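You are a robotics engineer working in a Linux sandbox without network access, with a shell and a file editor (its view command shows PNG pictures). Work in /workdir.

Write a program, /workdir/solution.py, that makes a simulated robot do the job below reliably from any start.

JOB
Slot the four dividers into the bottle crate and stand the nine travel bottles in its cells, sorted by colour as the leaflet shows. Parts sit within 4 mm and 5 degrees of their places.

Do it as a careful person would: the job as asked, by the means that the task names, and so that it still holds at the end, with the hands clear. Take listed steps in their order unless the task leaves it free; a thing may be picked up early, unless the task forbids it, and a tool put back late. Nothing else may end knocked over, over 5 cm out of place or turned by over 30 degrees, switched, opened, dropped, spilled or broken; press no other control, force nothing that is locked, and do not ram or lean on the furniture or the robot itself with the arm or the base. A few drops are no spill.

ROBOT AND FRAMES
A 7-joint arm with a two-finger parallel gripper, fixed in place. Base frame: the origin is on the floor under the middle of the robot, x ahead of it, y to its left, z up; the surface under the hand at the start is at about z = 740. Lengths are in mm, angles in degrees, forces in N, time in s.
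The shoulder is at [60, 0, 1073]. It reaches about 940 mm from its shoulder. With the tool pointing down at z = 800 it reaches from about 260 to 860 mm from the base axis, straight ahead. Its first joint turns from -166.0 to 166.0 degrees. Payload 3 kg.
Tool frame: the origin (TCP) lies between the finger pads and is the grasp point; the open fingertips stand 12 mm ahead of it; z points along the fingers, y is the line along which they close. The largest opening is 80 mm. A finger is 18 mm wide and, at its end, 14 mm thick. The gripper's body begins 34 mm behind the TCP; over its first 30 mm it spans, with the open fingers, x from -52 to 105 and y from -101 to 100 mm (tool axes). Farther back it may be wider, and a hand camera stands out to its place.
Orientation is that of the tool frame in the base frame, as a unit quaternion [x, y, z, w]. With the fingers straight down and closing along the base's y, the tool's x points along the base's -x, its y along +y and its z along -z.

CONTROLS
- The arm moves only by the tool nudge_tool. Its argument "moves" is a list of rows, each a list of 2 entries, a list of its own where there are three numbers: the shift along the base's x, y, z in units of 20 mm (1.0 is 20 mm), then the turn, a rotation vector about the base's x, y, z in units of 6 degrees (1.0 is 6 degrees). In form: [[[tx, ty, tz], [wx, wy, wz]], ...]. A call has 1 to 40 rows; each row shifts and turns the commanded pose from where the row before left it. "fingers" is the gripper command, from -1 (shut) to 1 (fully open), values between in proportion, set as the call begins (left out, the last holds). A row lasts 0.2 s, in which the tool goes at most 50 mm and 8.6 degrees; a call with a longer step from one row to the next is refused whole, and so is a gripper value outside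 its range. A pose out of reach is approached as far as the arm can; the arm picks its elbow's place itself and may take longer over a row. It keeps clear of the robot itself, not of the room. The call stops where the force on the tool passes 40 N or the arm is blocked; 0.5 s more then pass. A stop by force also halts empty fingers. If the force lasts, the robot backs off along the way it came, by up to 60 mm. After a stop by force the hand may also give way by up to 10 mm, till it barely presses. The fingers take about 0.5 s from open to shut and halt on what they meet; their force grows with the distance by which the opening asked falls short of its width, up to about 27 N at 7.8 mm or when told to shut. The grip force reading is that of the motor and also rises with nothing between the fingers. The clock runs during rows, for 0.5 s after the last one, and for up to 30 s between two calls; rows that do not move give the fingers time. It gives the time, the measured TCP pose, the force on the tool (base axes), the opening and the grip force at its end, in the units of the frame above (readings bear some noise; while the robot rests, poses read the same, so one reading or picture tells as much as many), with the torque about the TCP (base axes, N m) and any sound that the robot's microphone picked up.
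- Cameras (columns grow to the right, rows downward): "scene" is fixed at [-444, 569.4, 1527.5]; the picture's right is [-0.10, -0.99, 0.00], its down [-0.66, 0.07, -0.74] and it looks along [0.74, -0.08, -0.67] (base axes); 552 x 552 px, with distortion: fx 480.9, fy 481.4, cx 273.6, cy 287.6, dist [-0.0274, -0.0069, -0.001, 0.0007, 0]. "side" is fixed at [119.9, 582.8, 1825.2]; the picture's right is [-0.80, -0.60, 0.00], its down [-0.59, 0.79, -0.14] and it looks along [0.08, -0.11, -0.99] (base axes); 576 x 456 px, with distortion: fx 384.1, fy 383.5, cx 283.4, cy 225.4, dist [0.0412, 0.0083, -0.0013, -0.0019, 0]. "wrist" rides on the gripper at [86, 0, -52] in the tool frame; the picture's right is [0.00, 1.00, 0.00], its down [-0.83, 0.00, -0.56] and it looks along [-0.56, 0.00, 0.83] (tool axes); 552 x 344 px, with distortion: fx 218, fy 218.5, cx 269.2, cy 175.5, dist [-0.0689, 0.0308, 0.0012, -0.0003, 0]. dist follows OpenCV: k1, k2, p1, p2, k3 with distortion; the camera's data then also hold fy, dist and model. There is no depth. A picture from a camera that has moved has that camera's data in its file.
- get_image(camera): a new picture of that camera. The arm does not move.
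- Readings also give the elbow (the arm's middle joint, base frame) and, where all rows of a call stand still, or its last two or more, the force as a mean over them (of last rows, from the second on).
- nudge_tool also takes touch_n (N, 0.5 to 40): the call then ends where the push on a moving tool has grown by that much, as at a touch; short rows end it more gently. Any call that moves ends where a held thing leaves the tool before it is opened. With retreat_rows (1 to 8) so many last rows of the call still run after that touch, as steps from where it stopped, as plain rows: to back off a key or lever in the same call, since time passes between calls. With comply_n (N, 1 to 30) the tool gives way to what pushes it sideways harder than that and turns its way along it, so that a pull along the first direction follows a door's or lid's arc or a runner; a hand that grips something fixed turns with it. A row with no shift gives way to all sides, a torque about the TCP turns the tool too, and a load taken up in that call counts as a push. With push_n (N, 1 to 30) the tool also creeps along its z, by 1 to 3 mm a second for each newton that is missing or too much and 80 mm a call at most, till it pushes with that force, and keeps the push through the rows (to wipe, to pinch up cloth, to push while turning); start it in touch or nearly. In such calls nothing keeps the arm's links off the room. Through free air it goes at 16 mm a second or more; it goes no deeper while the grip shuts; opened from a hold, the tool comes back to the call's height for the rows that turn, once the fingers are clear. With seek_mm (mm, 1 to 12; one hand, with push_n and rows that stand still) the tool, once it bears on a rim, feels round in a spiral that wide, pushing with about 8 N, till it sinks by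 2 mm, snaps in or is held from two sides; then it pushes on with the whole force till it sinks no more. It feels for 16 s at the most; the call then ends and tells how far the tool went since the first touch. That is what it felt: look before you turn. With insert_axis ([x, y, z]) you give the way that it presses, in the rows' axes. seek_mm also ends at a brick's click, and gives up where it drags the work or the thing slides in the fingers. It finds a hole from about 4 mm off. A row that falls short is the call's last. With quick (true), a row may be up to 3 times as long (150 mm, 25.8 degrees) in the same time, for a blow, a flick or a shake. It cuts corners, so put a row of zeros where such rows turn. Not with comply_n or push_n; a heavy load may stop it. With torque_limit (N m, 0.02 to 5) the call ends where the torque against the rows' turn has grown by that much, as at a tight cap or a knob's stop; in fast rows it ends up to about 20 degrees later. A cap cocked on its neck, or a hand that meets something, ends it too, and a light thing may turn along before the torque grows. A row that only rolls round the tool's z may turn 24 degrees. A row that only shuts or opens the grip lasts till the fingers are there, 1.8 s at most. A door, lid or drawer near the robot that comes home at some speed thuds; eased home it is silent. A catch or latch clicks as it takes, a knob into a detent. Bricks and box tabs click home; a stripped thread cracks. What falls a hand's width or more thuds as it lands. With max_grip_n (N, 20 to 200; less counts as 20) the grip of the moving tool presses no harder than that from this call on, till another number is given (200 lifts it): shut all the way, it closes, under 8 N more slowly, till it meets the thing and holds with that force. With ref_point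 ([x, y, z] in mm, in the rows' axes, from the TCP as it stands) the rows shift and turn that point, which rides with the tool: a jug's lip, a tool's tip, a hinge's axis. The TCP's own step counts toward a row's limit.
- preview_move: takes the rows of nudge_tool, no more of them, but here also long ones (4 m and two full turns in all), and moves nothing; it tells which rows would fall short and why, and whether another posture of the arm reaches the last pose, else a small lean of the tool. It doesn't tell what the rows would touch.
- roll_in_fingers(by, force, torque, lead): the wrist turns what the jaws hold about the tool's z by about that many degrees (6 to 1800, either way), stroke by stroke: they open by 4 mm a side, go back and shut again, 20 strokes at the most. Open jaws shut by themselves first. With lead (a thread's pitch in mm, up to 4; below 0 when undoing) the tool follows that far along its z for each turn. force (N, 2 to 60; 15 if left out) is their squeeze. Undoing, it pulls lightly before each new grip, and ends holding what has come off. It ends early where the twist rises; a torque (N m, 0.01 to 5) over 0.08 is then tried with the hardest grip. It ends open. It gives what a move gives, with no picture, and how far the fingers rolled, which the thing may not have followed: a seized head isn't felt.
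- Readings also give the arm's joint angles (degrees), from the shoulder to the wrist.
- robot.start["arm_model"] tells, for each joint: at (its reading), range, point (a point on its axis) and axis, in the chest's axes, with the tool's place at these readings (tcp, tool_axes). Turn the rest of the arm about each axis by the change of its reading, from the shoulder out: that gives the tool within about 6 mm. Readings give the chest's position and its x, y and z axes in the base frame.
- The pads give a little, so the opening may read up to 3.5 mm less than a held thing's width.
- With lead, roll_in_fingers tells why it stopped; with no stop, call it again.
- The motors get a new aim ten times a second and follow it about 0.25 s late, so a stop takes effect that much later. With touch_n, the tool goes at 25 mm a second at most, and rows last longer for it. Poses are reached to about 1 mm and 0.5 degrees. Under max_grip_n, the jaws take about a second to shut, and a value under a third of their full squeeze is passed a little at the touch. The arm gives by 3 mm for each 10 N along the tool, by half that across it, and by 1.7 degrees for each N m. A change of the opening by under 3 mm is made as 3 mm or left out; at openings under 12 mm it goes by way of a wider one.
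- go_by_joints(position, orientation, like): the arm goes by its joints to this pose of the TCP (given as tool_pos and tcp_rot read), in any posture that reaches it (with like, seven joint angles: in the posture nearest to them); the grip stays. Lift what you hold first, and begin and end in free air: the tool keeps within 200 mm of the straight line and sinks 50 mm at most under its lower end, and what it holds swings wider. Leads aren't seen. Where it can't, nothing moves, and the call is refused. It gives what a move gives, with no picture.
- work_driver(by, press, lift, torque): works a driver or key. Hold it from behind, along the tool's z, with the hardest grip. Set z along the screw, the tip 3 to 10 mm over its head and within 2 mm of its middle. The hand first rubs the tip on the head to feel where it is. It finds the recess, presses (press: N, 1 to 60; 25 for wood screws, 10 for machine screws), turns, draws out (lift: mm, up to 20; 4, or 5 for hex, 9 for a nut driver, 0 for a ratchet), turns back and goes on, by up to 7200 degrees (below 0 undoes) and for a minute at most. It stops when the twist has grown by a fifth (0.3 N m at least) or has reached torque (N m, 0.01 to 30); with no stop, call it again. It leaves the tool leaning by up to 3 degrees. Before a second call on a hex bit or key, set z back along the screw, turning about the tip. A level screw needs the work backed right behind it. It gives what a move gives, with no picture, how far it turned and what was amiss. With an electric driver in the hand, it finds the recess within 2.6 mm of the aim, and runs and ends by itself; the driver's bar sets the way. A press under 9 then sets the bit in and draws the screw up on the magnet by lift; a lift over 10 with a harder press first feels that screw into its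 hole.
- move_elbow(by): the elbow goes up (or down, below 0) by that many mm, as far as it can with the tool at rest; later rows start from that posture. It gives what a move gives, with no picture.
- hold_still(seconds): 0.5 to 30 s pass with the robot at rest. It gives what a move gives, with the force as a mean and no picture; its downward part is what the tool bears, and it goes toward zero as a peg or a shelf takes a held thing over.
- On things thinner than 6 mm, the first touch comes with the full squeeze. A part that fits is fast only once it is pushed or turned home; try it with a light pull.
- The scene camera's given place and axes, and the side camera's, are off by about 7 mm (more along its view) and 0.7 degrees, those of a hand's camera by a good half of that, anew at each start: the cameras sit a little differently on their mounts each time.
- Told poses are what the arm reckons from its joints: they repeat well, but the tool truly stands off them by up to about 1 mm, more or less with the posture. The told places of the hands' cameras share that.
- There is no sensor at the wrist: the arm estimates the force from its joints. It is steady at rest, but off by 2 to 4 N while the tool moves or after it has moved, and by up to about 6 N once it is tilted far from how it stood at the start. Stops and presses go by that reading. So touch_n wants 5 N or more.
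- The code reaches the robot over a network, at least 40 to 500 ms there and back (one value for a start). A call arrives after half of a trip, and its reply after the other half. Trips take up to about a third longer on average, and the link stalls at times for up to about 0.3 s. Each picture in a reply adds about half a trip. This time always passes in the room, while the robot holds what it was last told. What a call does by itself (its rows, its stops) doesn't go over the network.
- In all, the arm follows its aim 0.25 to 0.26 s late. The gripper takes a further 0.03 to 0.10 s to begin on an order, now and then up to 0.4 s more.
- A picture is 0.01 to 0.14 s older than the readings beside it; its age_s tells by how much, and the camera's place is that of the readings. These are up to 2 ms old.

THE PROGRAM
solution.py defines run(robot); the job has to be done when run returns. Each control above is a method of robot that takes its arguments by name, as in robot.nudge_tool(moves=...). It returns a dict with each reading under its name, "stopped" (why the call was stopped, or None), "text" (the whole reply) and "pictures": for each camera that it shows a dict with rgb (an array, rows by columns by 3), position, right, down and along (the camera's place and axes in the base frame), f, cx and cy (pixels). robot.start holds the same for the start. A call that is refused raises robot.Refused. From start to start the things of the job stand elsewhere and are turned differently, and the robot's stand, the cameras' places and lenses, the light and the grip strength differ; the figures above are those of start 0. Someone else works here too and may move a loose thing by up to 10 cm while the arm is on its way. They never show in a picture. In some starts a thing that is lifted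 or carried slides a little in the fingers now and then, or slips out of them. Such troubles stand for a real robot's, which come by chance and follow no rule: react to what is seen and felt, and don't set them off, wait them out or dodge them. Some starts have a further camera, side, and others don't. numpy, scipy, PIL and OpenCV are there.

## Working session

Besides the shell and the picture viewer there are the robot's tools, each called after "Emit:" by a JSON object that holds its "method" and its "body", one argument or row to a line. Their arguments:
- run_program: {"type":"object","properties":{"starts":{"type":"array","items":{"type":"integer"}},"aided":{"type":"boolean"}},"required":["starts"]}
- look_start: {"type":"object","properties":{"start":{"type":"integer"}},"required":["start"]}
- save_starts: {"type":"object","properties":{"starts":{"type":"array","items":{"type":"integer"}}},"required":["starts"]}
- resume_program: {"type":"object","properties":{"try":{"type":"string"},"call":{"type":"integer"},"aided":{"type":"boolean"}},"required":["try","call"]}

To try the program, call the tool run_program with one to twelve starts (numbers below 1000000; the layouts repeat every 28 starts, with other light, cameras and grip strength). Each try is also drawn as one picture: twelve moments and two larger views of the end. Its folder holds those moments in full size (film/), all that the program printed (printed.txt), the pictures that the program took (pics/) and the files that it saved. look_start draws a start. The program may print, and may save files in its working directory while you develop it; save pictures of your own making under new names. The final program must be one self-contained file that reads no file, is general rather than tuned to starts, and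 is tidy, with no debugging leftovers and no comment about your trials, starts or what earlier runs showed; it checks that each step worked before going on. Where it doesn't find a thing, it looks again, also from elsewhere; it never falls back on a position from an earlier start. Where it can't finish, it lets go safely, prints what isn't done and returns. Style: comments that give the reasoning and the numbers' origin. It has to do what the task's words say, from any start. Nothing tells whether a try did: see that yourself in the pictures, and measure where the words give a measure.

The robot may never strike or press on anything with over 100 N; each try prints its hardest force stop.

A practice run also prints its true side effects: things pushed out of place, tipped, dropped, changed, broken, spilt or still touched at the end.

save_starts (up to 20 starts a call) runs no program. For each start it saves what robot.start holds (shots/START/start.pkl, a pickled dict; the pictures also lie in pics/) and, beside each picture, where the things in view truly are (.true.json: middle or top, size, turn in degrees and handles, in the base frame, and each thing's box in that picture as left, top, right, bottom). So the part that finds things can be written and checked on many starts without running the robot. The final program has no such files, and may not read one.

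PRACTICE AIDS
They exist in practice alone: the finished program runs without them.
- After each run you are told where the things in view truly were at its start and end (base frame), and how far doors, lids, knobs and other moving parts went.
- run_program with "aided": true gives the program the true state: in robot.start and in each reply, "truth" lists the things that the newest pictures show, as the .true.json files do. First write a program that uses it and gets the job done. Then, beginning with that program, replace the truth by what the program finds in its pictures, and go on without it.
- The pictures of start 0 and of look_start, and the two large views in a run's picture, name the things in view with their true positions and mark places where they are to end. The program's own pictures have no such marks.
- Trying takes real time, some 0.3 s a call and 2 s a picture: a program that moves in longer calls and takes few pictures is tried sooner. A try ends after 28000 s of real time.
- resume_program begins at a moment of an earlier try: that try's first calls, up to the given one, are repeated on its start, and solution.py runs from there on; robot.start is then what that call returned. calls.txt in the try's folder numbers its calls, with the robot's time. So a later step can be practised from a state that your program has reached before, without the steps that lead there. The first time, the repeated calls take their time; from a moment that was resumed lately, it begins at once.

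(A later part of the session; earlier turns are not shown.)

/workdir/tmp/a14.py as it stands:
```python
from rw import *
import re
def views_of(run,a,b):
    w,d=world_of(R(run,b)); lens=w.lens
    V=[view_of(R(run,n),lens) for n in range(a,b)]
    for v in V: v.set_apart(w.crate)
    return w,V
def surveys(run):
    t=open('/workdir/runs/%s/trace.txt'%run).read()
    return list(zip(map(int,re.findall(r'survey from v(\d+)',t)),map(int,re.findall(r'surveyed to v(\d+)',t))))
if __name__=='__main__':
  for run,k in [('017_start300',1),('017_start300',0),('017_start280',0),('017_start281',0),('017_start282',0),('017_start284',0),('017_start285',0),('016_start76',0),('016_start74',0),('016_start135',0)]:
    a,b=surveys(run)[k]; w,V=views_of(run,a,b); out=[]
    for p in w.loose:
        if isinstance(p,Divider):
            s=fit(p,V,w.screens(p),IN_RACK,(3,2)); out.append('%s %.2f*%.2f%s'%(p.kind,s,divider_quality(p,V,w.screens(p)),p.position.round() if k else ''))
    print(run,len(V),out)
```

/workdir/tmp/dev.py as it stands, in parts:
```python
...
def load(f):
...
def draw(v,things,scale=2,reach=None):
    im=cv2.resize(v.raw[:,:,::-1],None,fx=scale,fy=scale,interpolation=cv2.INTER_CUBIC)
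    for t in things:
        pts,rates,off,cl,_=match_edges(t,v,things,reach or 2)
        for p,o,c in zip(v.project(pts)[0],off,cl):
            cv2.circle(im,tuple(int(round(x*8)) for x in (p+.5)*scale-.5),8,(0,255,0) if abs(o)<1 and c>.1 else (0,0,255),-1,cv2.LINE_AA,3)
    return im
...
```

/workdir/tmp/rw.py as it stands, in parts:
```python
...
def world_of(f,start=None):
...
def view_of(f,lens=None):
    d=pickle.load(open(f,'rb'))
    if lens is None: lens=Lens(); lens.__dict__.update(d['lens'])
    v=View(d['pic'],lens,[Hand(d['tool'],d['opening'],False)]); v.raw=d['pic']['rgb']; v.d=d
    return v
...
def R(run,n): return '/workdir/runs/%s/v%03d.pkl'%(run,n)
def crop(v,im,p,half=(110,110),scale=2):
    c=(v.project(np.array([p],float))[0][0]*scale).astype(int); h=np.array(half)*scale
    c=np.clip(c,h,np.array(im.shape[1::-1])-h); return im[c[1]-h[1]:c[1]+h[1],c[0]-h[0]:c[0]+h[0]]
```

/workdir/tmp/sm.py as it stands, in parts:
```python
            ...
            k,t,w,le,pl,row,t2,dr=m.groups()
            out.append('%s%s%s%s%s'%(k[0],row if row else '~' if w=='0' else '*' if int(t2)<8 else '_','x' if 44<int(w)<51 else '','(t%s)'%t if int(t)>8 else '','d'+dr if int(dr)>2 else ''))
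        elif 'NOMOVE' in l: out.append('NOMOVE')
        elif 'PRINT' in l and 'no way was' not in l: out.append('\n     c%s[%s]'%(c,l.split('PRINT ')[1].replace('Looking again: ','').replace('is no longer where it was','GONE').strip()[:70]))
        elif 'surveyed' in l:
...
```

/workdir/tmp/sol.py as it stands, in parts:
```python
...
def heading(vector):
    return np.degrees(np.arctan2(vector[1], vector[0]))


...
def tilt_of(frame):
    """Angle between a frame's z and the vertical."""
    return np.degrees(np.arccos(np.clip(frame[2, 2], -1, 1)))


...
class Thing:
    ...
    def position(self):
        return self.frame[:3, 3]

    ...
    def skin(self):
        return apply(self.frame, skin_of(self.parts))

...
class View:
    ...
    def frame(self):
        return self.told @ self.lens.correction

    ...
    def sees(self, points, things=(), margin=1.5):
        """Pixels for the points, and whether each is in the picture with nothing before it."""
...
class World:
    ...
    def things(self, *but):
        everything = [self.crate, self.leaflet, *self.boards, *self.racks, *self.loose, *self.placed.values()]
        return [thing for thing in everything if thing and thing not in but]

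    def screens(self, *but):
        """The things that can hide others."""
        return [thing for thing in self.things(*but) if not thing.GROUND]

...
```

```bash
cd /workdir; d=$(ls -d runs/* | tail -1); echo $d; cut -c1-210 $d/trace.txt | head -40
```

```text
runs/019_start35
   0    0 c0 survey from v0
  48  354 c57 surveyed to v23 {} [-55. -33. -11.  11.  33.  55.] table 739.7 boards 2 True [('pink', 91), ('long', 90)]
  51  354 c57 MOVE ('long', 1) long [429.  79. 776.] tilt 89 grip [-85.  14. -35.] w 70 open 79 lean 15/0 -> None [658. 149. 876.] tilt 89 d1
  57  385 c61    fit v23 1.00 d [ 0.6 -0.   0.  -0.1  0.2  0. ] long@[463.8  80.7 775.2] tilt89.7 err[0.3 0.2 0.2] yaw-0.1 ttilt91
  57  385 c61    fit v23 1.00 d [-0.  -0.2 -0.1 -0.1  0.   0. ] long@[463.9  80.7 775. ] tilt89.6 err[0.2 0.  0.2] yaw-0.1 ttilt91
  60  396 c64    fit v24 0.98 d [-0.4 -1.  -0.2  0.2 -0.3  0.1] long@[463.9  81.1 774.4] tilt89.8 err[ 0.  -0.6  0. ] yaw-0.4 ttilt91
  60  396 c64    fit v24 0.98 d [-0.1 -0.3  0.   0.2 -0.   0. ] long@[463.9  81.3 774.2] tilt89.9 err[-0.1 -0.9  0.1] yaw-0.5 ttilt91
  61  401 c67    ! nudge_tool stopped in row 1: TOUCH [] [460.5, 160.3, 807.6] [-1.1, 0.4, 2.0] [0.09, -0.08, 0.05] 80.1
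  62  403 c68    grip 68.9 [0.  0.5 0.8]
  63  404 c69    shortcut 13
  74  430 c79    fit v27 0.96 d [ 2.1 -0.5  0.8 -0.6 -0.3 -0.2] long@[642.9 180.2 873.3] tilt89.4 err[ 0.5 -0.7 -1.1] yaw-0.3 ttilt90
  74  430 c79 MOVE ('long', 1) long [660. 150. 874.] tilt 89 grip [-60.   0. -22.] w 3 open 12 lean 89/0 -> ('long', 1) [495.  70. 819.] tilt 0 d0
  76  436 c82    fit v28 0.94 d [ 0.5 -0.3 -0.2 -0.1 -0.1 -0.1] long@[643.2 180.6 873. ] tilt89.3 err[ 1.  -1.  -1.3] yaw-0.4 ttilt90
  76  436 c82    fit v28 0.94 d [ 0.1 -0.2 -0.1 -0.1  0.  -0. ] long@[643.2 180.8 872.7] tilt89.2 err[ 1.1 -1.2 -1.4] yaw-0.4 ttilt90
  78  446 c85    fit v29 0.73 d [ 0.2 -0.3 -0.2 -0.1  0.1 -0.1] long@[643.3 180.9 872.5] tilt89.1 err[ 1.2 -1.4 -1.6] yaw-0.3 ttilt90
  78  446 c85    fit v29 0.80 d [-0.4 -0.   1.1 -0.2  0.7 -0.1] long@[643.1 179.5 872.4] tilt88.9 err[ 0.4 -1.6 -0.4] yaw0.4 ttilt90
  80  451 c88    grip 2.5 [2.5 1.3 3.5]
  84  460 c92    held v30 0.99/1 d [ 2.   0.5 -0.1 -0.   0.   0.1] long@[ 495.4   73.  1047.1] tilt0.2 err[-1.   0.4 -0.9] yaw-0.1 ttilt0
  84  460 c92    fit v30 0.99 d [-0.4  0.5 -0.   0.  -0.   0. ] crate@[475.2  70.8 766.7] tilt0.0 err[-0.8  0.2 -0.3] yaw-0.1 ttilt0
  90  471 c96    held v31 0.99/1 d [ 0.  -0.2 -0.2 -0.   0.  -0. ] long@[495.4  70.7 834.9] tilt0.1 err[-0.7 -0.6 -0.1] yaw-0.4 ttilt0
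  90  471 c96    fit v31 0.97 d [-0.4 -0.4  0.  -0.  -0.  -0.1] crate@[474.8  71.2 766.7] tilt0.0 err[-1.2 -0.2 -0.3] yaw-0.1 ttilt0
  92  473 c98    held v32 0.99/1 d [ 0.1  0.2 -0.2 -0.   0.  -0. ] long@[494.   70.7 835.2] tilt0.1 err[-0.7  0.   0.2] yaw0.0 ttilt0
  92  473 c98    fit v32 0.98 d [ 0.   0.1 -0.  -0.  -0.   0. ] crate@[474.9  71.2 766.7] tilt0.0 err[-1.2 -0.1 -0.3] yaw-0.1 ttilt0
  93  474 c100    held v33 0.97/1 d [ 0.  -0.3  0.   0.   0.  -0. ] long@[495.   71.7 834.6] tilt0.2 err[-0.7  0.  -0.4] yaw-0.4 ttilt0
  93  474 c100    fit v33 0.97 d [-0. -0.  0. -0. -0. -0.] crate@[474.9  71.2 766.7] tilt0.0 err[-1.2 -0.1 -0.3] yaw-0.1 ttilt0
  94  475 c102    held v34 0.99/1 d [-0.1 -0.1 -0.1 -0.   0.   0. ] long@[495.2  71.5 834.6] tilt0.4 err[-0.5  0.2 -0.4] yaw-0.0 ttilt1
  94  475 c102    fit v34 0.98 d [ 0.1 -0.1  0.  -0.  -0.  -0. ] crate@[474.8  71.1 766.7] tilt0.0 err[-1.1 -0.2 -0.3] yaw-0.1 ttilt0
  98  486 c109    fit v36 0.94 d [ 1.5 -0.3  0.  -0.1  0.  -0. ] long@[494.8  69.3 783.8] tilt0.1 err[ 0.7 -0.2 -0.2] yaw-0.1 ttilt0
  98  486 c109    fit v36 0.97 d [ 0.1  0.   0.   0.  -0.   0.1] crate@[474.8  71.1 766.7] tilt0.0 err[-1.1 -0.2 -0.3] yaw-0.1 ttilt0
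  98  486 c109 MOVE ('long', -1) long [524. 418. 818.] tilt 0 grip [-15.   0. -22.] w 3 open 21 lean 0/0 -> ('long', -1) [455.  71. 819.] tilt 0 d0
 100  492 c112    fit v37 0.83 d [ 0.8  0.2  0.  -1.3 -0.   0.3] long@[524.6 418.9 782.8] tilt1.3 err[ 1.1 -1.5 -0.3] yaw-0.0 ttilt0
 100  492 c112    fit v37 0.81 d [ 0.   0.1  0.  -0.2 -0.  -0. ] long@[524.7 418.9 782.8] tilt1.5 err[ 1.1 -1.5 -0.2] yaw-0.1 ttilt0
 103  504 c115    fit v38 0.89 d [-0.8  0.4  0.2  0.7  0.  -0.1] long@[523.  418.3 782.9] tilt0.7 err[ 0.3  0.  -0.1] yaw-0.1 ttilt0
 103  504 c115    fit v38 0.96 d [-0.1  0.   0.   0.1  0.  -0. ] long@[522.9 418.2 782.9] tilt0.7 err[ 0.2  0.1 -0.1] yaw-0.1 ttilt0
 104  509 c118    grip 2.5 [-0.3 -0.4  1.1]
 109  518 c122    held v39 0.97/1 d [ 1.4  0.3 -0.1 -0.   0.   0.1] long@[ 455.3   72.5 1046.6] tilt0.2 err[-0.5  0.3 -0.4] yaw-0.0 ttilt0
 109  518 c122    fit v39 1.00 d [ 0.6 -0.1 -0.  -0.   0.   0. ] crate@[474.7  70.5 766.7] tilt0.0 err[-0.5 -0.3 -0.3] yaw-0.0 ttilt0
 115  529 c126    held v40 0.97/1 d [ 0.1  0.2 -0.1 -0.   0.1  0. ] long@[454.8  70.6 835.6] tilt0.3 err[-0.6 -0.2 -0.4] yaw-0.1 ttilt0
 115  529 c126    fit v40 0.99 d [-0.6  0.2  0.   0.  -0.   0. ] crate@[474.9  71.1 766.7] tilt0.0 err[-1.1 -0.1 -0.3] yaw-0.0 ttilt0
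 116  530 c128    held v41 0.97/1 d [ 0.3 -0.3  0.   0.   0.  -0. ] long@[454.7  71.8 834.7] tilt0.5 err[-0.8 -0.3 -0.3] yaw-0.1 ttilt0
```

```bash
cd /workdir; echo "dict(which=[1,3,5,7],f=[0,0.1,0.25,0.5,0.75,0.9,1.0],low=110)" > tmp/INJECT; cp -r src tmp/src_019
```

```text
(no output)
```

Emit:
{"method": "run_program", "body": {
  "starts": [290,291,293,303],
  "aided": true
}}

```text
start 290: the program ran to its end; ended at 678 s after 404 calls; force stops 0; side effects: none; picture: runs/020_start290/film.png
truly, at the start (base frame, mm): long divider middle [130.0, 708.0, 783.0], turned -44.0 degrees; short divider middle [43.0, 617.0, 783.0], turned -44.0 degrees; long divider middle [116.0, 636.0, 783.0], turned -44.0 degrees; short divider middle [29.0, 544.0, 783.0], turned -44.0 degrees; pink travel bottle middle [489.0, 203.0, 814.0], turned 134.0 degrees; pink travel bottle middle [331.0, 187.0, 814.0], turned 91.0 degrees; pink travel bottle middle [564.0, 226.0, 814.0], turned -122.0 degrees; teal travel bottle middle [486.0, 288.0, 814.0], turned 60.0 degrees; teal travel bottle middle [583.0, 117.0, 814.0], turned 62.0 degrees; teal travel bottle middle [426.0, 115.0, 814.0], turned -47.0 degrees; orange travel bottle middle [492.0, 78.0, 814.0], turned 110.0 degrees; orange travel bottle middle [584.0, 311.0, 806.0], turned -64.0 degrees; orange travel bottle middle [413.0, 204.0, 814.0], turned -29.0 degrees; bottle crate middle [286.0, 385.0, 767.0], turned -45.0 degrees; leaflet middle [584.0, 550.0, 873.0], turned -54.0 degrees
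truly, at the end (base frame, mm): long divider middle [300.0, 399.0, 784.0], turned 135.0 degrees; short divider middle [307.0, 363.0, 784.0], turned -135.0 degrees; long divider middle [272.0, 370.0, 784.0], turned 135.0 degrees; short divider middle [264.0, 406.0, 784.0], turned -135.0 degrees; pink travel bottle middle [489.0, 203.0, 814.0], turned 134.0 degrees; pink travel bottle middle [331.0, 187.0, 814.0], turned 91.0 degrees; pink travel bottle middle [564.0, 226.0, 814.0], turned -122.0 degrees; teal travel bottle middle [486.0, 288.0, 814.0], turned 60.0 degrees; teal travel bottle middle [583.0, 117.0, 814.0], turned 62.0 degrees; teal travel bottle middle [426.0, 115.0, 814.0], turned -47.0 degrees; orange travel bottle middle [492.0, 78.0, 814.0], turned 110.0 degrees; orange travel bottle middle [584.0, 311.0, 806.0], turned -64.0 degrees; orange travel bottle middle [413.0, 204.0, 814.0], turned -29.0 degrees; bottle crate middle [285.0, 385.0, 767.0], turned -45.0 degrees; parts board middle [77.0, 624.0, 751.0], turned -43.0 degrees; leaflet middle [584.0, 550.0, 873.0], turned -54.0 degrees

start 291: the program ran to its end; ended at 1057 s after 700 calls; force stops 0; side effects: none; picture: runs/020_start291/film.png
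truly, at the start (base frame, mm): long divider middle [818.0, -79.0, 783.0], turned -148.0 degrees; short divider middle [751.0, 28.0, 783.0], turned -148.0 degrees; long divider middle [751.0, -48.0, 783.0], turned -148.0 degrees; short divider middle [684.0, 60.0, 783.0], turned -148.0 degrees; pink travel bottle middle [296.0, -487.0, 814.0], turned -155.0 degrees; pink travel bottle middle [305.0, -344.0, 814.0], turned 150.0 degrees; pink travel bottle middle [301.0, -595.0, 814.0], turned 51.0 degrees; teal travel bottle middle [397.0, -471.0, 814.0], turned -139.0 degrees; teal travel bottle middle [208.0, -532.0, 814.0], turned -143.0 degrees; teal travel bottle middle [235.0, -449.0, 814.0], turned -97.0 degrees; orange travel bottle middle [171.0, -416.0, 814.0], turned -34.0 degrees; orange travel bottle middle [335.0, -534.0, 814.0], turned -144.0 degrees; orange travel bottle middle [331.0, -407.0, 814.0], turned -144.0 degrees; bottle crate middle [491.0, -251.0, 767.0], turned -135.0 degrees; parts board middle [270.0, -470.0, 744.0], turned -134.0 degrees; leaflet middle [702.0, -482.0, 873.0], turned -145.0 degrees
truly, at the end (base frame, mm): long divider middle [505.0, -265.0, 784.0], turned 45.0 degrees; short divider middle [470.0, -272.0, 784.0], turned 135.0 degrees; long divider middle [477.0, -237.0, 784.0], turned -135.0 degrees; short divider middle [513.0, -230.0, 784.0], turned 135.0 degrees; pink travel bottle middle [296.0, -487.0, 814.0], turned -155.0 degrees; pink travel bottle middle [305.0, -344.0, 814.0], turned 150.0 degrees; pink travel bottle middle [301.0, -595.0, 814.0], turned 51.0 degrees; teal travel bottle middle [397.0, -471.0, 814.0], turned -139.0 degrees; teal travel bottle middle [208.0, -532.0, 814.0], turned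 -143.0 degrees; teal travel bottle middle [235.0, -449.0, 814.0], turned -97.0 degrees; orange travel bottle middle [171.0, -416.0, 814.0], turned -34.0 degrees; orange travel bottle middle [335.0, -534.0, 814.0], turned -144.0 degrees; orange travel bottle middle [331.0, -407.0, 814.0], turned -144.0 degrees; bottle crate middle [491.0, -251.0, 767.0], turned -135.0 degrees; parts board middle [688.0, -63.0, 751.0], turned -146.0 degrees; leaflet middle [702.0, -482.0, 873.0], turned -145.0 degrees

start 293: the program ran to its end; ended at 620 s after 324 calls; force stops 0; side effects: none; picture: runs/020_start293/film.png
truly, at the start (base frame, mm): long divider middle [211.0, 797.0, 783.0], turned -40.0 degrees; short divider middle [131.0, 700.0, 783.0], turned -40.0 degrees; long divider middle [203.0, 724.0, 783.0], turned -40.0 degrees; short divider middle [122.0, 626.0, 783.0], turned -40.0 degrees; pink travel bottle middle [548.0, 257.0, 814.0], turned -168.0 degrees; pink travel bottle middle [434.0, 258.0, 814.0], turned -110.0 degrees; pink travel bottle middle [719.0, 274.0, 814.0], turned -124.0 degrees; teal travel bottle middle [596.0, 410.0, 814.0], turned -45.0 degrees; teal travel bottle middle [627.0, 203.0, 814.0], turned -29.0 degrees; teal travel bottle middle [493.0, 197.0, 814.0], turned -151.0 degrees; orange travel bottle middle [540.0, 143.0, 814.0], turned -94.0 degrees; orange travel bottle middle [659.0, 317.0, 814.0], turned 21.0 degrees; orange travel bottle middle [510.0, 319.0, 814.0], turned -48.0 degrees; parts board middle [579.0, 263.0, 744.0], turned -39.0 degrees; bottle crate middle [357.0, 456.0, 767.0], turned -45.0 degrees
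truly, at the end (base frame, mm): long divider middle [371.0, 470.0, 784.0], turned -45.0 degrees; short divider middle [130.0, 699.0, 783.0], turned -40.0 degrees; long divider middle [315.0, 590.0, 768.0], turned -136.0 degrees; short divider middle [122.0, 626.0, 783.0], turned -40.0 degrees; pink travel bottle middle [548.0, 257.0, 814.0], turned -168.0 degrees; pink travel bottle middle [434.0, 258.0, 814.0], turned -110.0 degrees; pink travel bottle middle [719.0, 274.0, 814.0], turned -124.0 degrees; teal travel bottle middle [596.0, 410.0, 814.0], turned -45.0 degrees; teal travel bottle middle [627.0, 203.0, 814.0], turned -29.0 degrees; teal travel bottle middle [493.0, 197.0, 814.0], turned -151.0 degrees; orange travel bottle middle [540.0, 143.0, 814.0], turned -94.0 degrees; orange travel bottle middle [659.0, 317.0, 814.0], turned 21.0 degrees; orange travel bottle middle [510.0, 319.0, 814.0], turned -48.0 degrees; parts board middle [166.0, 711.0, 751.0], turned -40.0 degrees; bottle crate middle [357.0, 456.0, 767.0], turned -45.0 degrees; leaflet middle [598.0, 692.0, 873.0], turned -55.0 degrees

start 303: the program ran to its end; ended at 590 s after 360 calls; force stops 0; side effects: none; picture: runs/020_start303/film.png
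truly, at the start (base frame, mm): long divider middle [527.0, 427.0, 783.0], turned -77.0 degrees; short divider middle [404.0, 398.0, 783.0], turned -77.0 degrees; long divider middle [476.0, 374.0, 783.0], turned -77.0 degrees; short divider middle [353.0, 345.0, 783.0], turned -77.0 degrees; pink travel bottle middle [458.0, -206.0, 814.0], turned -94.0 degrees; pink travel bottle middle [324.0, -132.0, 814.0], turned -88.0 degrees; pink travel bottle middle [472.0, -321.0, 814.0], turned -105.0 degrees; teal travel bottle middle [531.0, -136.0, 814.0], turned -95.0 degrees; teal travel bottle middle [407.0, -294.0, 814.0], turned 147.0 degrees; teal travel bottle middle [346.0, -223.0, 814.0], turned -93.0 degrees; orange travel bottle middle [324.0, -315.0, 814.0], turned -137.0 degrees; orange travel bottle middle [558.0, -244.0, 814.0], turned -34.0 degrees; orange travel bottle middle [439.0, -136.0, 814.0], turned -99.0 degrees; bottle crate middle [425.0, 70.0, 767.0], turned -90.0 degrees; leaflet middle [762.0, -35.0, 873.0], turned -88.0 degrees; parts board middle [438.0, -224.0, 744.0], turned -90.0 degrees
truly, at the end (base frame, mm): long divider middle [405.0, 69.0, 784.0], turned 90.0 degrees; short divider middle [425.0, 39.0, 784.0], turned 180.0 degrees; long divider middle [445.0, 70.0, 784.0], turned 90.0 degrees; short divider middle [426.0, 100.0, 784.0], turned 180.0 degrees; pink travel bottle middle [458.0, -206.0, 814.0], turned -94.0 degrees; pink travel bottle middle [324.0, -132.0, 814.0], turned -88.0 degrees; pink travel bottle middle [472.0, -321.0, 814.0], turned -105.0 degrees; teal travel bottle middle [531.0, -136.0, 814.0], turned -95.0 degrees; teal travel bottle middle [407.0, -294.0, 814.0], turned 147.0 degrees; teal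 travel bottle middle [346.0, -223.0, 814.0], turned -93.0 degrees; orange travel bottle middle [324.0, -315.0, 814.0], turned -137.0 degrees; orange travel bottle middle [558.0, -244.0, 814.0], turned -34.0 degrees; orange travel bottle middle [438.0, -136.0, 814.0], turned -99.0 degrees; bottle crate middle [425.0, 70.0, 767.0], turned -90.0 degrees; leaflet middle [762.0, -35.0, 873.0], turned -88.0 degrees; parts board middle [438.0, -224.0, 744.0], turned -90.0 degrees
```

```bash
cd /workdir; sed -i "s/'x' if 44<int(w)<51 else ''/'x' if 44<int(w)<51 else 'E' if w=='70' else ''/; s/.replace('is no longer where it was','GONE')/.replace('is no longer where it was','GONE').replace('the part slipped out of the fingers','SLIP')/; s/elif 'PRINT' in l and 'no way was' not in l:/elif 'PRINT' in l and 'no way was' not in l and 'injected' not in l:/" tmp/sm.py; python3 tmp/sm.py 020
```

```text
020_start290 <v20> l1 
     c64[INJECT 0.75] <v37 long89> l_E(t88) l1(t89) l-1 
     c159[INJECT 1.00] <v67> s1 s-1 
     c230[INJECT 0.50] <v105 short8> s-1 slid(c306 0,4,r-2,0) ! ! ! ! ! slid(c352 2,4,r7,0) ! ! ! ! 
     c404[Not in place: pink bottle, pink bottle, pink bottle, teal bottle, teal] END 424s 
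020_start291 <v20> l1 
     c65[INJECT 0.00] <v37 long52> l~(t52) ! <v54 long52> l~(t51) ! <v71 long51> l1(t51) 
     c196[the arm fell short.] <v88> slid(c239 -9,23,r8,-0) slid(c243 10,-2,r1,-0) ! slid(c254 -14,-9,r0,-0) ! ! ! ! ! ! ! ! ! ! ! ! ! ! 
     c378[the long divider did not go down into its place.] <v165> 
     c420[INJECT 0.10] <v180 long95> l_E(t95) ! l1(t90) l-1 
     c517[INJECT 0.75] <v211 long89> l_E(t89) l-1(t89) s1 
     c610[INJECT 0.00] <v240> s1 s-1 
     c700[Not in place: pink bottle, pink bottle, pink bottle, teal bottle, teal] END 671s 
020_start293 <v17> l1 
     c57[INJECT 0.75] <v31 long91> l_E(t91) ! l1(t89) l-1 
     c141[INJECT 0.50] <v56 long103> l~(t103) 
     c171[the long divider GONE.] <v69 long38> NOMOVE <v81 long37> NOMOVE <v93 long36> NOMOVE <v105 long109> l~(t109) 
     c274[the long divider GONE.] <v118 long72> NOMOVE <v130 long71> 
     c324[Not in place: long divider, short divider, short divider, pink bottle,] END 408s 
020_start303 <v23> l1 
     c70[INJECT 0.75] <v43 long90> l_E(t90) ! l1(t90) l-1 
     c174[INJECT 1.00] <v77> s1 ! s-1 
     c268[INJECT 0.25] <v111 short109> s_E(t108) ! s-1(t89) 
     c360[Not in place: pink bottle, pink bottle, pink bottle, teal bottle, teal] END 352s 
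```

```bash
cd /workdir; grep -v "crate@" runs/020_start293/trace.txt | sed -n '/INJECT 0.50/,$p' | cut -c1-200 | head -32; cd tmp; cat > show.py <<'E'
"""show.py RUN:view[:kind] ... : crops round the fallen divider in the nearest views before that one"""
from rw import *
rows=[]
for arg in sys.argv[1:]:
    run,n,*k=arg.split(':'); n=int(n); w,d=world_of(R(run,n))
    p=max([p for p in w.loose if (p.kind==k[0] if k else isinstance(p,Divider))],key=lambda p:tilt_of(p.frame)); c=p.skin.mean(0)
    V=[view_of(R(run,i),w.lens) for i in range(n-12,n)]
    T=[t for v in V for t in v.d['truth'] if p.kind in t['name']]; print(arg,c,'x',p.frame[:3,0],'z',p.frame[:3,2],T and min(T,key=lambda t:np.linalg.norm(c-t['centre'])))
    vs=sorted([v for v in V if v.sees(c[None],w.screens(p))[1][0]],key=lambda v:np.linalg.norm(v.eye-c))[:5:2]
    row=[crop(v,draw(v,[p]),c,(75,65)) for v in vs]; row+=[row[0]*0]*(3-len(row)); rows.append(np.hstack(row))
cv2.imwrite('a.png',np.vstack(rows))
E
python3 show.py 020_start293:56 020_start293:69 020_start291:37
```

```text
 155  279 c141 PRINT INJECT 0.50
 155  280 c142 PRINT Looking again: injected.
 155  280 c142 survey from v44
 180  309 c168 surveyed to v56 {} [ 7. 29. 51. 73.] table 739.9 boards 2 True [('long', 103)]
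 184  309 c168 MOVE ('long', -1) long [578. 672. 866.] tilt 103 grip [  1.  14. -43.] w 0 open 0 lean 19/19 -> None [312. 719. 866.] tilt 103 d0
 189  331 c171    fit v56 0.42 d [ 2.7  2.5 11.2  0.2  5.1 -1.2] long@[560.1 658.  874. ] tilt103.1 err[-109.   158.3  197.5] yaw87.7 ttilt39
 189  331 c171    fit v56 0.40 d [-0.1 -0.   0.1 -0.  -0.1  0. ] long@[560.2 658.  874. ] tilt103.1 err[-108.5  158.3  197.9] yaw87.6 ttilt39
 189  331 c171 PRINT Looking again: the long divider is no longer where it was.
 189  331 c171 survey from v57
 227  363 c196 surveyed to v69 {} [ 7. 29. 51. 73.] table 739.9 boards 2 True [('long', 38)]
 239  363 c196 NOMOVE ('long', -1)
 239  363 c196 PRINT Looking again: no way was found to fetch a long part.
 239  363 c196 survey from v69
 260  421 c221 surveyed to v81 {} [ 7. 29. 51. 73.] table 739.9 boards 2 True [('long', 37)]
 272  421 c221 NOMOVE ('long', -1)
 272  421 c221 PRINT Looking again: no way was found to fetch a long part.
 272  421 c221 survey from v81
 293  467 c246 surveyed to v93 {} [ 7. 29. 51. 73.] table 739.9 boards 2 True [('long', 36)]
 309  467 c246 NOMOVE ('long', -1)
 309  467 c246 PRINT Looking again: no way was found to fetch a long part.
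 309  467 c246 survey from v93
 336  512 c271 surveyed to v105 {} [ 7. 29. 51. 73.] table 739.9 boards 2 True [('long', 109)]
 339  512 c271 MOVE ('long', -1) long [576. 670. 861.] tilt 109 grip [  1.  14. -45.] w 0 open 0 lean 19/19 -> None [311. 717. 861.] tilt 109 d0
 343  535 c274    fit v105 0.43 d [-1.1  2.7  7.7  0.  -1.2  0.4] long@[556.5 655.  872.4] tilt109.0 err[-83.9 175.8 188.5] yaw80.7 ttilt39
 343  535 c274    fit v105 0.44 d [-0.1  0.1  0.1  0.  -0.1  0. ] long@[556.7 655.  872.5] tilt109.0 err[-83.5 176.  188.7] yaw80.6 ttilt39
 343  535 c274 PRINT Looking again: the long divider is no longer where it was.
 343  535 c274 survey from v106
 368  566 c299 surveyed to v118 {} [ 7. 29. 51. 73.] table 739.9 boards 2 True [('long', 72)]
 378  566 c299 NOMOVE ('long', -1)
 378  566 c299 PRINT Looking again: no way was found to fetch a long part.
 378  566 c299 survey from v118
 408  619 c324 surveyed to v130 {} [ 7. 29. 51. 73.] table 739.9 boards 2 True [('long', 71)]
020_start293:56 [551.34 651.98 872.57] x [-0.59  0.8   0.03] z [ 0.78  0.59 -0.23] {'name': 'long divider', 'centre': [315.0, 590.0, 768.0], 'size': [188.0, 3.0, 70.0], 'yaw': -136.0, 'tilt': 39, 'foot_top_z': [740.0, 796.0]}
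020_start293:69 [478.14 984.98 816.94] x [-0.05 -0.86  0.5 ] z [-0.39  0.48  0.78] {'name': 'long divider', 'centre': [315.0, 590.0, 768.0], 'size': [188.0, 3.0, 70.0], 'yaw': -136.0, 'tilt': 39, 'foot_top_z': [740.0, 796.0]}
020_start291:37 [695.35 -38.35 770.37] x [-0.85 -0.53  0.01] z [-0.42  0.67  0.61] {'name': 'long divider', 'centre': [695.0, -40.0, 770.0], 'size': [188.0, 3.0, 70.0], 'yaw': -148.0, 'tilt': 52, 'foot_top_z': [748.0, 793.0]}
```

View /workdir/tmp/a.png

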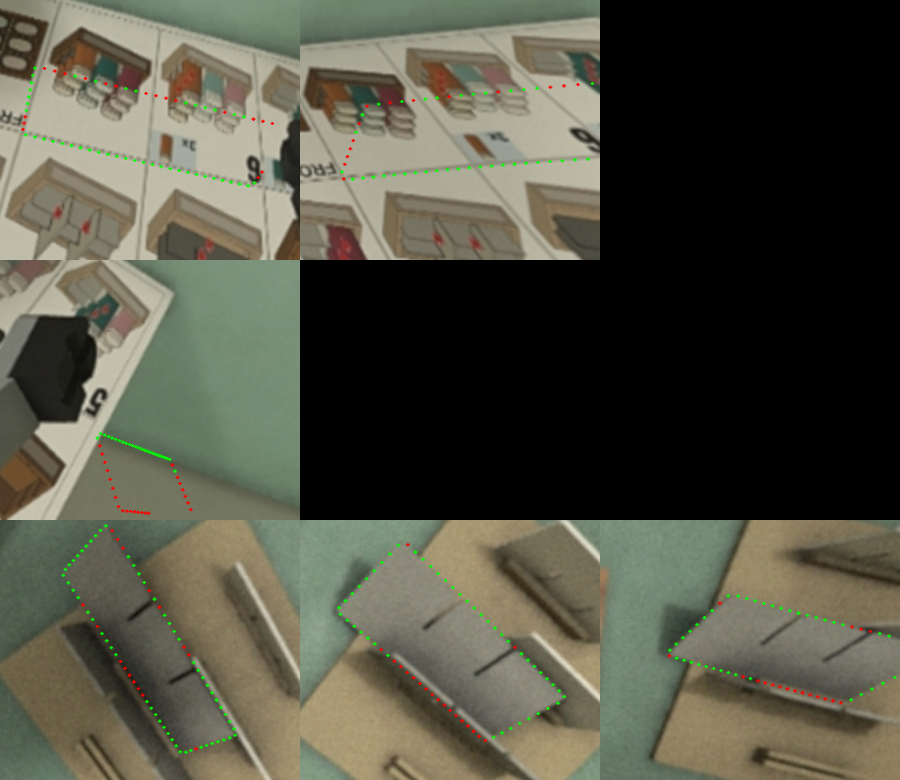

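```bash
cd /workdir/tmp; cat > a17.py <<'E'
from a14 import *
w,V=views_of('020_start293',44,56); c=np.array([315,590,768.])
vs=sorted([v for v in V if v.sees(c[None])[1][0]],key=lambda v:np.linalg.norm(v.eye-c))[:8:2]
up=lambda im:cv2.resize(im,None,fx=2,fy=2,interpolation=cv2.INTER_CUBIC)
cv2.imwrite('a.png',np.vstack([np.hstack([crop(v,up(f(v)),c,(60,55)) for v in vs]) for f in (lambda v:v.raw[:,:,::-1],classim)]))
print([(p.kind,p.position.round()) for p in w.things() if isinstance(p,Divider)],w.leaflet.frame[:3,3],heading(w.leaflet.frame[:3,0]))
E
python3 a17.py
```

```text
[('short', array([127., 699., 818.])), ('short', array([118., 626., 818.])), ('long', array([578., 672., 866.])), ('long', array([370., 471., 819.]))] [514.9  635.88 739.88] -54.63178045411423
```

View /workdir/tmp/a.png

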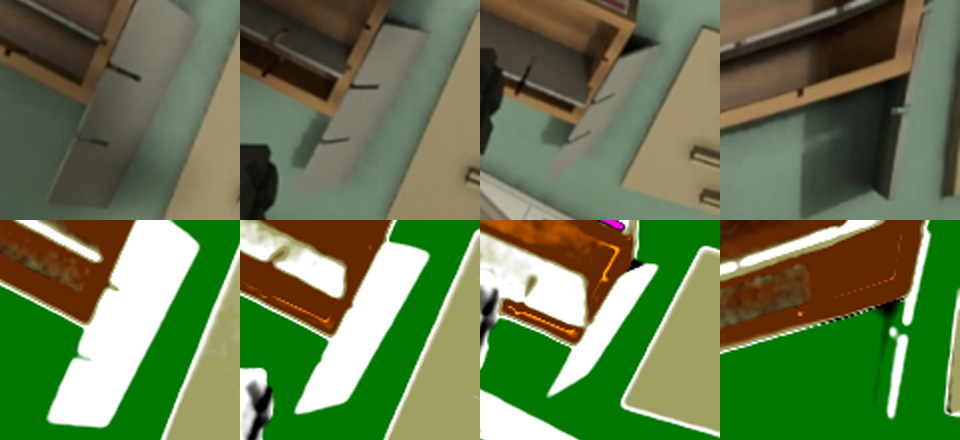

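```bash
cd /workdir; grep -v "crate@" runs/020_start291/trace.txt | sed -n '/INJECT 0.00/,/c257/p' | grep -v "survey from" | cut -c11-190 | head -42; echo; grep -v "crate@" runs/020_start290/trace.txt | sed -n '/INJECT 0.50/,/c35[3-9]/p' | grep -v "survey from" | cut -c11-170 | awk 'NR<14 || NR%3==0' | head -30; cd tmp; python3 - <<'E'
from rw import *
for n in (20,37,38,39,45,54,56,62,71,73,80,88):
    d=pickle.load(open(R('020_start291',n),'rb')); print(n,[(t['name'][:5],t['centre']) for t in d['truth'] if t['centre'][0]>600 and ('board' in t['name'] or 'long' in t['name'])])
E
```

```text
c65 PRINT INJECT 0.00
c66 PRINT Looking again: injected.
c98 surveyed to v37 {} [-88. -66. -44. -22.   0.] table 739.2 boards 2 True [('long', 52)]
c98 MOVE ('long', 1) long [682. -16. 792.] tilt 52 grip [  0.  18. -21.] w 0 open 0 lean 0/0 -> None [638. -41. 792.] tilt 52 d0
c102    fit v37 0.94 d [-0.1 -0.1  0.  -0.1  0.4  0.3] long@[696.6 -39.6 770.4] tilt52.1 err[-1.5  0.6 -0.1] yaw0.5 ttilt52
c102    fit v37 0.92 d [ 0.  -0.  -0.1 -0.1  0.  -0. ] long@[696.6 -39.6 770.3] tilt51.9 err[-1.6  0.6 -0.2] yaw0.5 ttilt52
c105    fit v38 0.94 d [ 0.9  0.1 -0.2 -0.3  0.  -0.4] long@[695.8 -40.2 770.2] tilt51.7 err[-0.6  0.5 -0.3] yaw0.2 ttilt52
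c105    fit v38 0.94 d [ 0.1 -0.1 -0.2 -0.1  0.1 -0.1] long@[695.8 -40.2 769.9] tilt51.6 err[-0.6  0.3 -0.6] yaw0.2 ttilt52
c108    ! nudge_tool stopped in row 1: TOUCH [] [696.8, -40.9, 794.5] [-2.9, 0.6, 3.8] [-0.1, -0.28, 0.23] 0.0
c142 surveyed to v54 {} [-88. -66. -44. -22.   0.] table 739.2 boards 2 True [('long', 52)]
c142 MOVE ('long', 1) long [642. -37. 792.] tilt 51 grip [  0.  18. -21.] w 0 open 0 lean 0/0 -> None [604. -70. 792.] tilt 51 d0
c146    fit v54 0.95 d [ 0.4  0.2 -0.3 -0.1  0.3  0.2] long@[657.1 -61.1 769.9] tilt51.8 err[-0.8  0.3 -0.6] yaw-0.0 ttilt52
c146    fit v54 0.95 d [ 0.   0.  -0.1 -0.1  0.  -0. ] long@[657.1 -61.1 769.8] tilt51.7 err[-0.8  0.3 -0.7] yaw0.0 ttilt52
c149    fit v55 0.95 d [ 0.5  0.2  0.2 -0.2  0.2 -0.6] long@[656.7 -61.2 770.1] tilt51.6 err[-0.5  0.4 -0.3] yaw-0.2 ttilt52
c149    fit v55 0.94 d [ 0.1  0.  -0.  -0.1  0.1 -0.1] long@[656.7 -61.2 770.1] tilt51.5 err[-0.5  0.4 -0.3] yaw-0.1 ttilt52
c152    ! nudge_tool stopped in row 1: TOUCH [] [657.6, -61.8, 794.5] [-1.1, -1.0, 2.8] [-0.04, -0.07, 0.09] 0.0
c185 surveyed to v71 {} [-88. -66. -44. -22.   0.] table 739.2 boards 2 True [('long', 51)]
c185 MOVE ('long', 1) long [607. -60. 792.] tilt 51 grip [ 60.  -0. -10.] w 3 open 21 lean 40/10 -> ('long', 1) [ 506. -265.  819.] tilt 0 d0
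c189    fit v71 0.92 d [-0.3  0.3 -0.3  0.   0.1  0. ] long@[622.9 -82.6 770. ] tilt51.4 err[-1.8  0.5 -0.5] yaw-0.0 ttilt52
c189    fit v71 0.93 d [ 0.  0.  0.  0.  0. -0.] long@[622.9 -82.6 770.1] tilt51.4 err[-1.8  0.5 -0.5] yaw-0.0 ttilt52
c192    fit v72 0.89 d [ 0.3 -0.  -0.3  0.1  0.1 -0.3] long@[622.8 -82.9 769.9] tilt51.5 err[-1.6  0.5 -0.8] yaw-0.1 ttilt52
c192    fit v72 0.86 d [0.7 0.  0.  0.1 0.1 0. ] long@[622.3 -83.3 769.9] tilt51.6 err[-0.9  0.5 -0.8] yaw-0.1 ttilt52
c195    grip 2.9 [-1.3 -4.9 12.2]
c196 PRINT Looking again: the arm fell short.
c236 surveyed to v88 {} [-88. -66. -44. -22.   0.] table 739.2 boards 2 True []
c239    held v88 0.88/76 d [-8.7 -0.4 23.   0.   7.9 -0. ] long@[ 513.  -259.3 1002.3] tilt7.8 err[-17.2   0.2 -12.5] yaw-0.1 ttilt16
c243    held v89 0.90/20 d [ 9.9 -0.1 -1.6  0.   0.7 -0. ] long@[ 498.7 -273.   831.5] tilt0.7 err[ -7.    1.1 -15.4] yaw-0.1 ttilt8
c245    held v90 0.79/8 d [ 3.2  0.2 -0.1 -0.   0.   0. ] long@[ 503.9 -267.   833.7] tilt0.1 err[ -3.5   0.6 -16.3] yaw0.1 ttilt8
c247    held v91 0.88/20 d [ 2.7  0.  -0.1 -0.   0.  -0. ] long@[ 504.8 -266.7  833.4] tilt0.3 err[ -2.2   0.5 -16.5] yaw0.3 ttilt8
c249    held v92 0.91/20 d [ 0.1  0.1 -0.1 -0.   0.  -0. ] long@[ 505.7 -266.3  834.5] tilt0.2 err[ -1.   -0.  -16.5] yaw0.0 ttilt8
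c250    ! nudge_tool stopped in row 1: TOUCH [] [463.9, -307.5, 850.7] [-2.0, 1.3, 3.2] [-0.1, 0.08, 0.1] 2.5
c251    held v93 0.81/2 d [ 0.2 -0.  -0.1 -0.   0.  -0.1] long@[ 505.4 -266.7  800.1] tilt0.2 err[ -1.2   0.7 -16.9] yaw-0.1 ttilt8
c254    held v94 0.91/43 d [-13.5   0.2  -9.    0.    0.5  -0. ] long@[ 512.3 -258.7  846.8] tilt0.6 err[-10.3  -0.   -4.2] yaw0.2 ttilt8
c256    held v95 0.93/1 d [-0.1 -0.3 -0.1  0.   0.  -0. ] long@[ 505.5 -264.8  834.3] tilt0.2 err[-10.4   0.2  -4.7] yaw-0.1 ttilt7
c258    held v96 0.89/1 d [ 0.3  0.1 -0.1 -0.   0.  -0. ] long@[ 504.9 -265.1  833.8] tilt0.0 err[-9.7  0.1 -4.2] yaw0.3 ttilt7
c260    held v97 0.93/1 d [ 0.2 -0.3 -0.2  0.   0.  -0.1] long@[ 505.8 -265.6  835.4] tilt0.0 err[-9.3  0.3 -3.6] yaw-0.1 ttilt7
c261    ! nudge_tool stopped in row 1: TOUCH [] [457.8, -312.6, 851.6] [-2.7, -1.6, 1.7] [0.1, -0.05, 0.09] 2.5
c262    held v98 0.93/1 d [ 1.   0.2 -0.1  0.   0.  -0. ] long@[ 505.2 -265.9  813.9] tilt0.1 err[-9.4  0.7 -4.1] yaw-0.1 ttilt7
c265    held v99 0.93/1 d [-1.1  0.3 -0.2  0.  -0.  -0. ] long@[ 507.1 -265.   834.7] tilt0.0 err[-9.9  0.1 -4.4] yaw0.1 ttilt7
c267    held v100 0.89/1 d [ 0.5 -0.1 -0.1  0.   0.  -0. ] long@[ 506.2 -266.4  834.1] tilt0.1 err[-9.8  0.4 -3.9] yaw0.2 ttilt7
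c269    held v101 0.93/1 d [-0.1  0.  -0.2  0.   0.  -0. ] long@[ 506.8 -266.2  834.9] tilt0.3 err[-9.6  0.  -3.1] yaw0.2 ttilt7
c270    ! nudge_tool stopped in row 1: TOUCH [] [459.2, -313.7, 851.5] [-2.4, 1.4, 4.2] [0.02, 0.05, -0.04] 2.5

c230 PRINT INJECT 0.50
c231 PRINT Looking again: injected.
c293 surveyed to v105 {} [-7. 15. 37. 59. 81.] table 739.2 boards 2 True [('short', 8)]
c293 MOVE ('short', -1) short [177. 462. 817.] tilt 8 grip [ 45.   0. -22.] w 3 open 21 lean 8/0 -> ('short', -1) [266. 407. 819.] tilt 0 d0
c296    fit v105 0.81 d [ 0.6  2.8 -0.4  0.1 -0.  -0.1] short@[169.  464.2 781.9] tilt8.3 err[1.2 1.1 6.8] yaw-0.5 ttilt9
c296    fit v105 0.79 d [-0.  -0.  -0.   0.1 -0.  -0. ] short@[169.  464.2 781.9] tilt8.3 err[1.2 1.1 6.8] yaw-0.5 ttilt9
c299    fit v106 0.62 d [-0.4 -2.5  0.2  0.5  0.   0. ] short@[171.1 463.4 781.8] tilt8.8 err[ 0.7 -1.   7.1] yaw-0.5 ttilt9
c299    fit v106 0.70 d [-0.5 -0.  -0.   0.1  0.  -0. ] short@[171.  462.9 781.8] tilt8.9 err[ 0.2 -0.9  7.1] yaw-0.5 ttilt9
c302    grip 2.6 [-0.6 -0.5 -1.9]
c306    held v107 0.95/2 d [ 0.  -0.6  4.3 -0.  -1.7  0.1] short@[ 266.6  406.5 1040.7] tilt1.6 err[ 0.9 -0.1  1.7] yaw-0.3 ttilt0
c310    held v108 0.98/1 d [-0.1 -0.1  0.2 -0.  -0.   0.2] short@[265.8 406.7 859. ] tilt0.2 err[ 0.4 -0.8  2. ] yaw-0.2 ttilt2
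c311    ! nudge_tool stopped in row 2: TOUCH [] [297.5, 439.5, 837.6] [-1.9, 0.8, -1.8] [-0.08, 0.05, 0.13] 2.6
c312    held v109 0.96/2 d [ 0.1 -0.2 -1.5 -0.   2.6 -0.1] short@[265.5 406.7 823.5] tilt2.6 err[ 1.6 -0.6  0.6] yaw-0.2 ttilt7
c317    held v111 0.97/1 d [-0.   0.2 -0.   0.   0.   0.1] short@[265.  404.7 859.9] tilt0.2 err[ 1.2 -0.2  0.9] yaw0.2 ttilt4
c322    ! nudge_tool stopped in row 1: TOUCH [] [296.7, 437.7, 849.1] [-1.8, -1.2, 1.2] [0.07, 0.08, 0.36] 2.6
c328    held v116 0.99/1 d [ 0.  -0.7 -0.  -0.   0.  -0. ] short@[263.9 406.  859. ] tilt0.1 err[ 0.7 -0.6  1. ] yaw0.2 ttilt4
c333    held v118 0.96/1 d [-0.   0.4  0.   0.   0.  -0. ] short@[263.4 404.9 859.7] tilt0.2 err[ 1.6 -0.3  1.7] yaw-0.3 ttilt4
c339    held v121 0.95/1 d [-0.   0.2  0.   0.   0.  -0. ] short@[263.3 405.  859.3] tilt0.2 err[ 0.9 -0.9  1.3] yaw-0.5 ttilt4
c344    held v123 0.81/2 d [ 0.  -0.1  0.  -0.   0.   0. ] short@[263.6 406.1 859.4] tilt0.5 err[ 1.9 -0.4  1.4] yaw0.3 ttilt5
c350    held v126 0.91/2 d [0.1 0.1 1.2 0.  1.5 0.1] short@[262.5 405.7 859.4] tilt1.5 err[ 1.5 -0.6  1.5] yaw0.2 ttilt6
c355    held v128 1.00/1 d [ 1.  -0.6  0.3 -0.  -0.   0. ] short@[263.7 404.1 860.3] tilt0.1 err[-2.3 -0.4 -0.7] yaw0.1 ttilt0
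20 [('long ', [818.0, -79.0, 783.0]), ('long ', [751.0, -48.0, 783.0]), ('parts', [750.0, -9.0, 751.0])]
37 [('long ', [695.0, -40.0, 770.0]), ('long ', [752.0, -49.0, 783.0]), ('parts', [750.0, -9.0, 751.0])]
38 [('long ', [695.0, -40.0, 770.0]), ('long ', [752.0, -49.0, 783.0]), ('parts', [750.0, -9.0, 751.0]), ('parts', [771.0, -141.0, 461.0])]
39 [('long ', [656.0, -61.0, 770.0]), ('long ', [714.0, -69.0, 783.0]), ('parts', [711.0, -29.0, 751.0])]
45 [('long ', [656.0, -61.0, 770.0]), ('long ', [714.0, -69.0, 783.0])]
54 [('long ', [656.0, -61.0, 770.0]), ('long ', [714.0, -69.0, 783.0]), ('parts', [711.0, -29.0, 751.0])]
56 [('long ', [621.0, -83.0, 770.0]), ('long ', [681.0, -89.0, 783.0]), ('parts', [677.0, -49.0, 751.0])]
62 [('long ', [621.0, -83.0, 770.0]), ('long ', [681.0, -89.0, 783.0])]
71 [('long ', [621.0, -83.0, 770.0]), ('long ', [681.0, -89.0, 783.0]), ('parts', [677.0, -49.0, 751.0])]
73 [('long ', [681.0, -89.0, 783.0]), ('parts', [677.0, -49.0, 751.0])]
80 [('long ', [681.0, -89.0, 783.0])]
88 [('long ', [681.0, -89.0, 783.0])]
```

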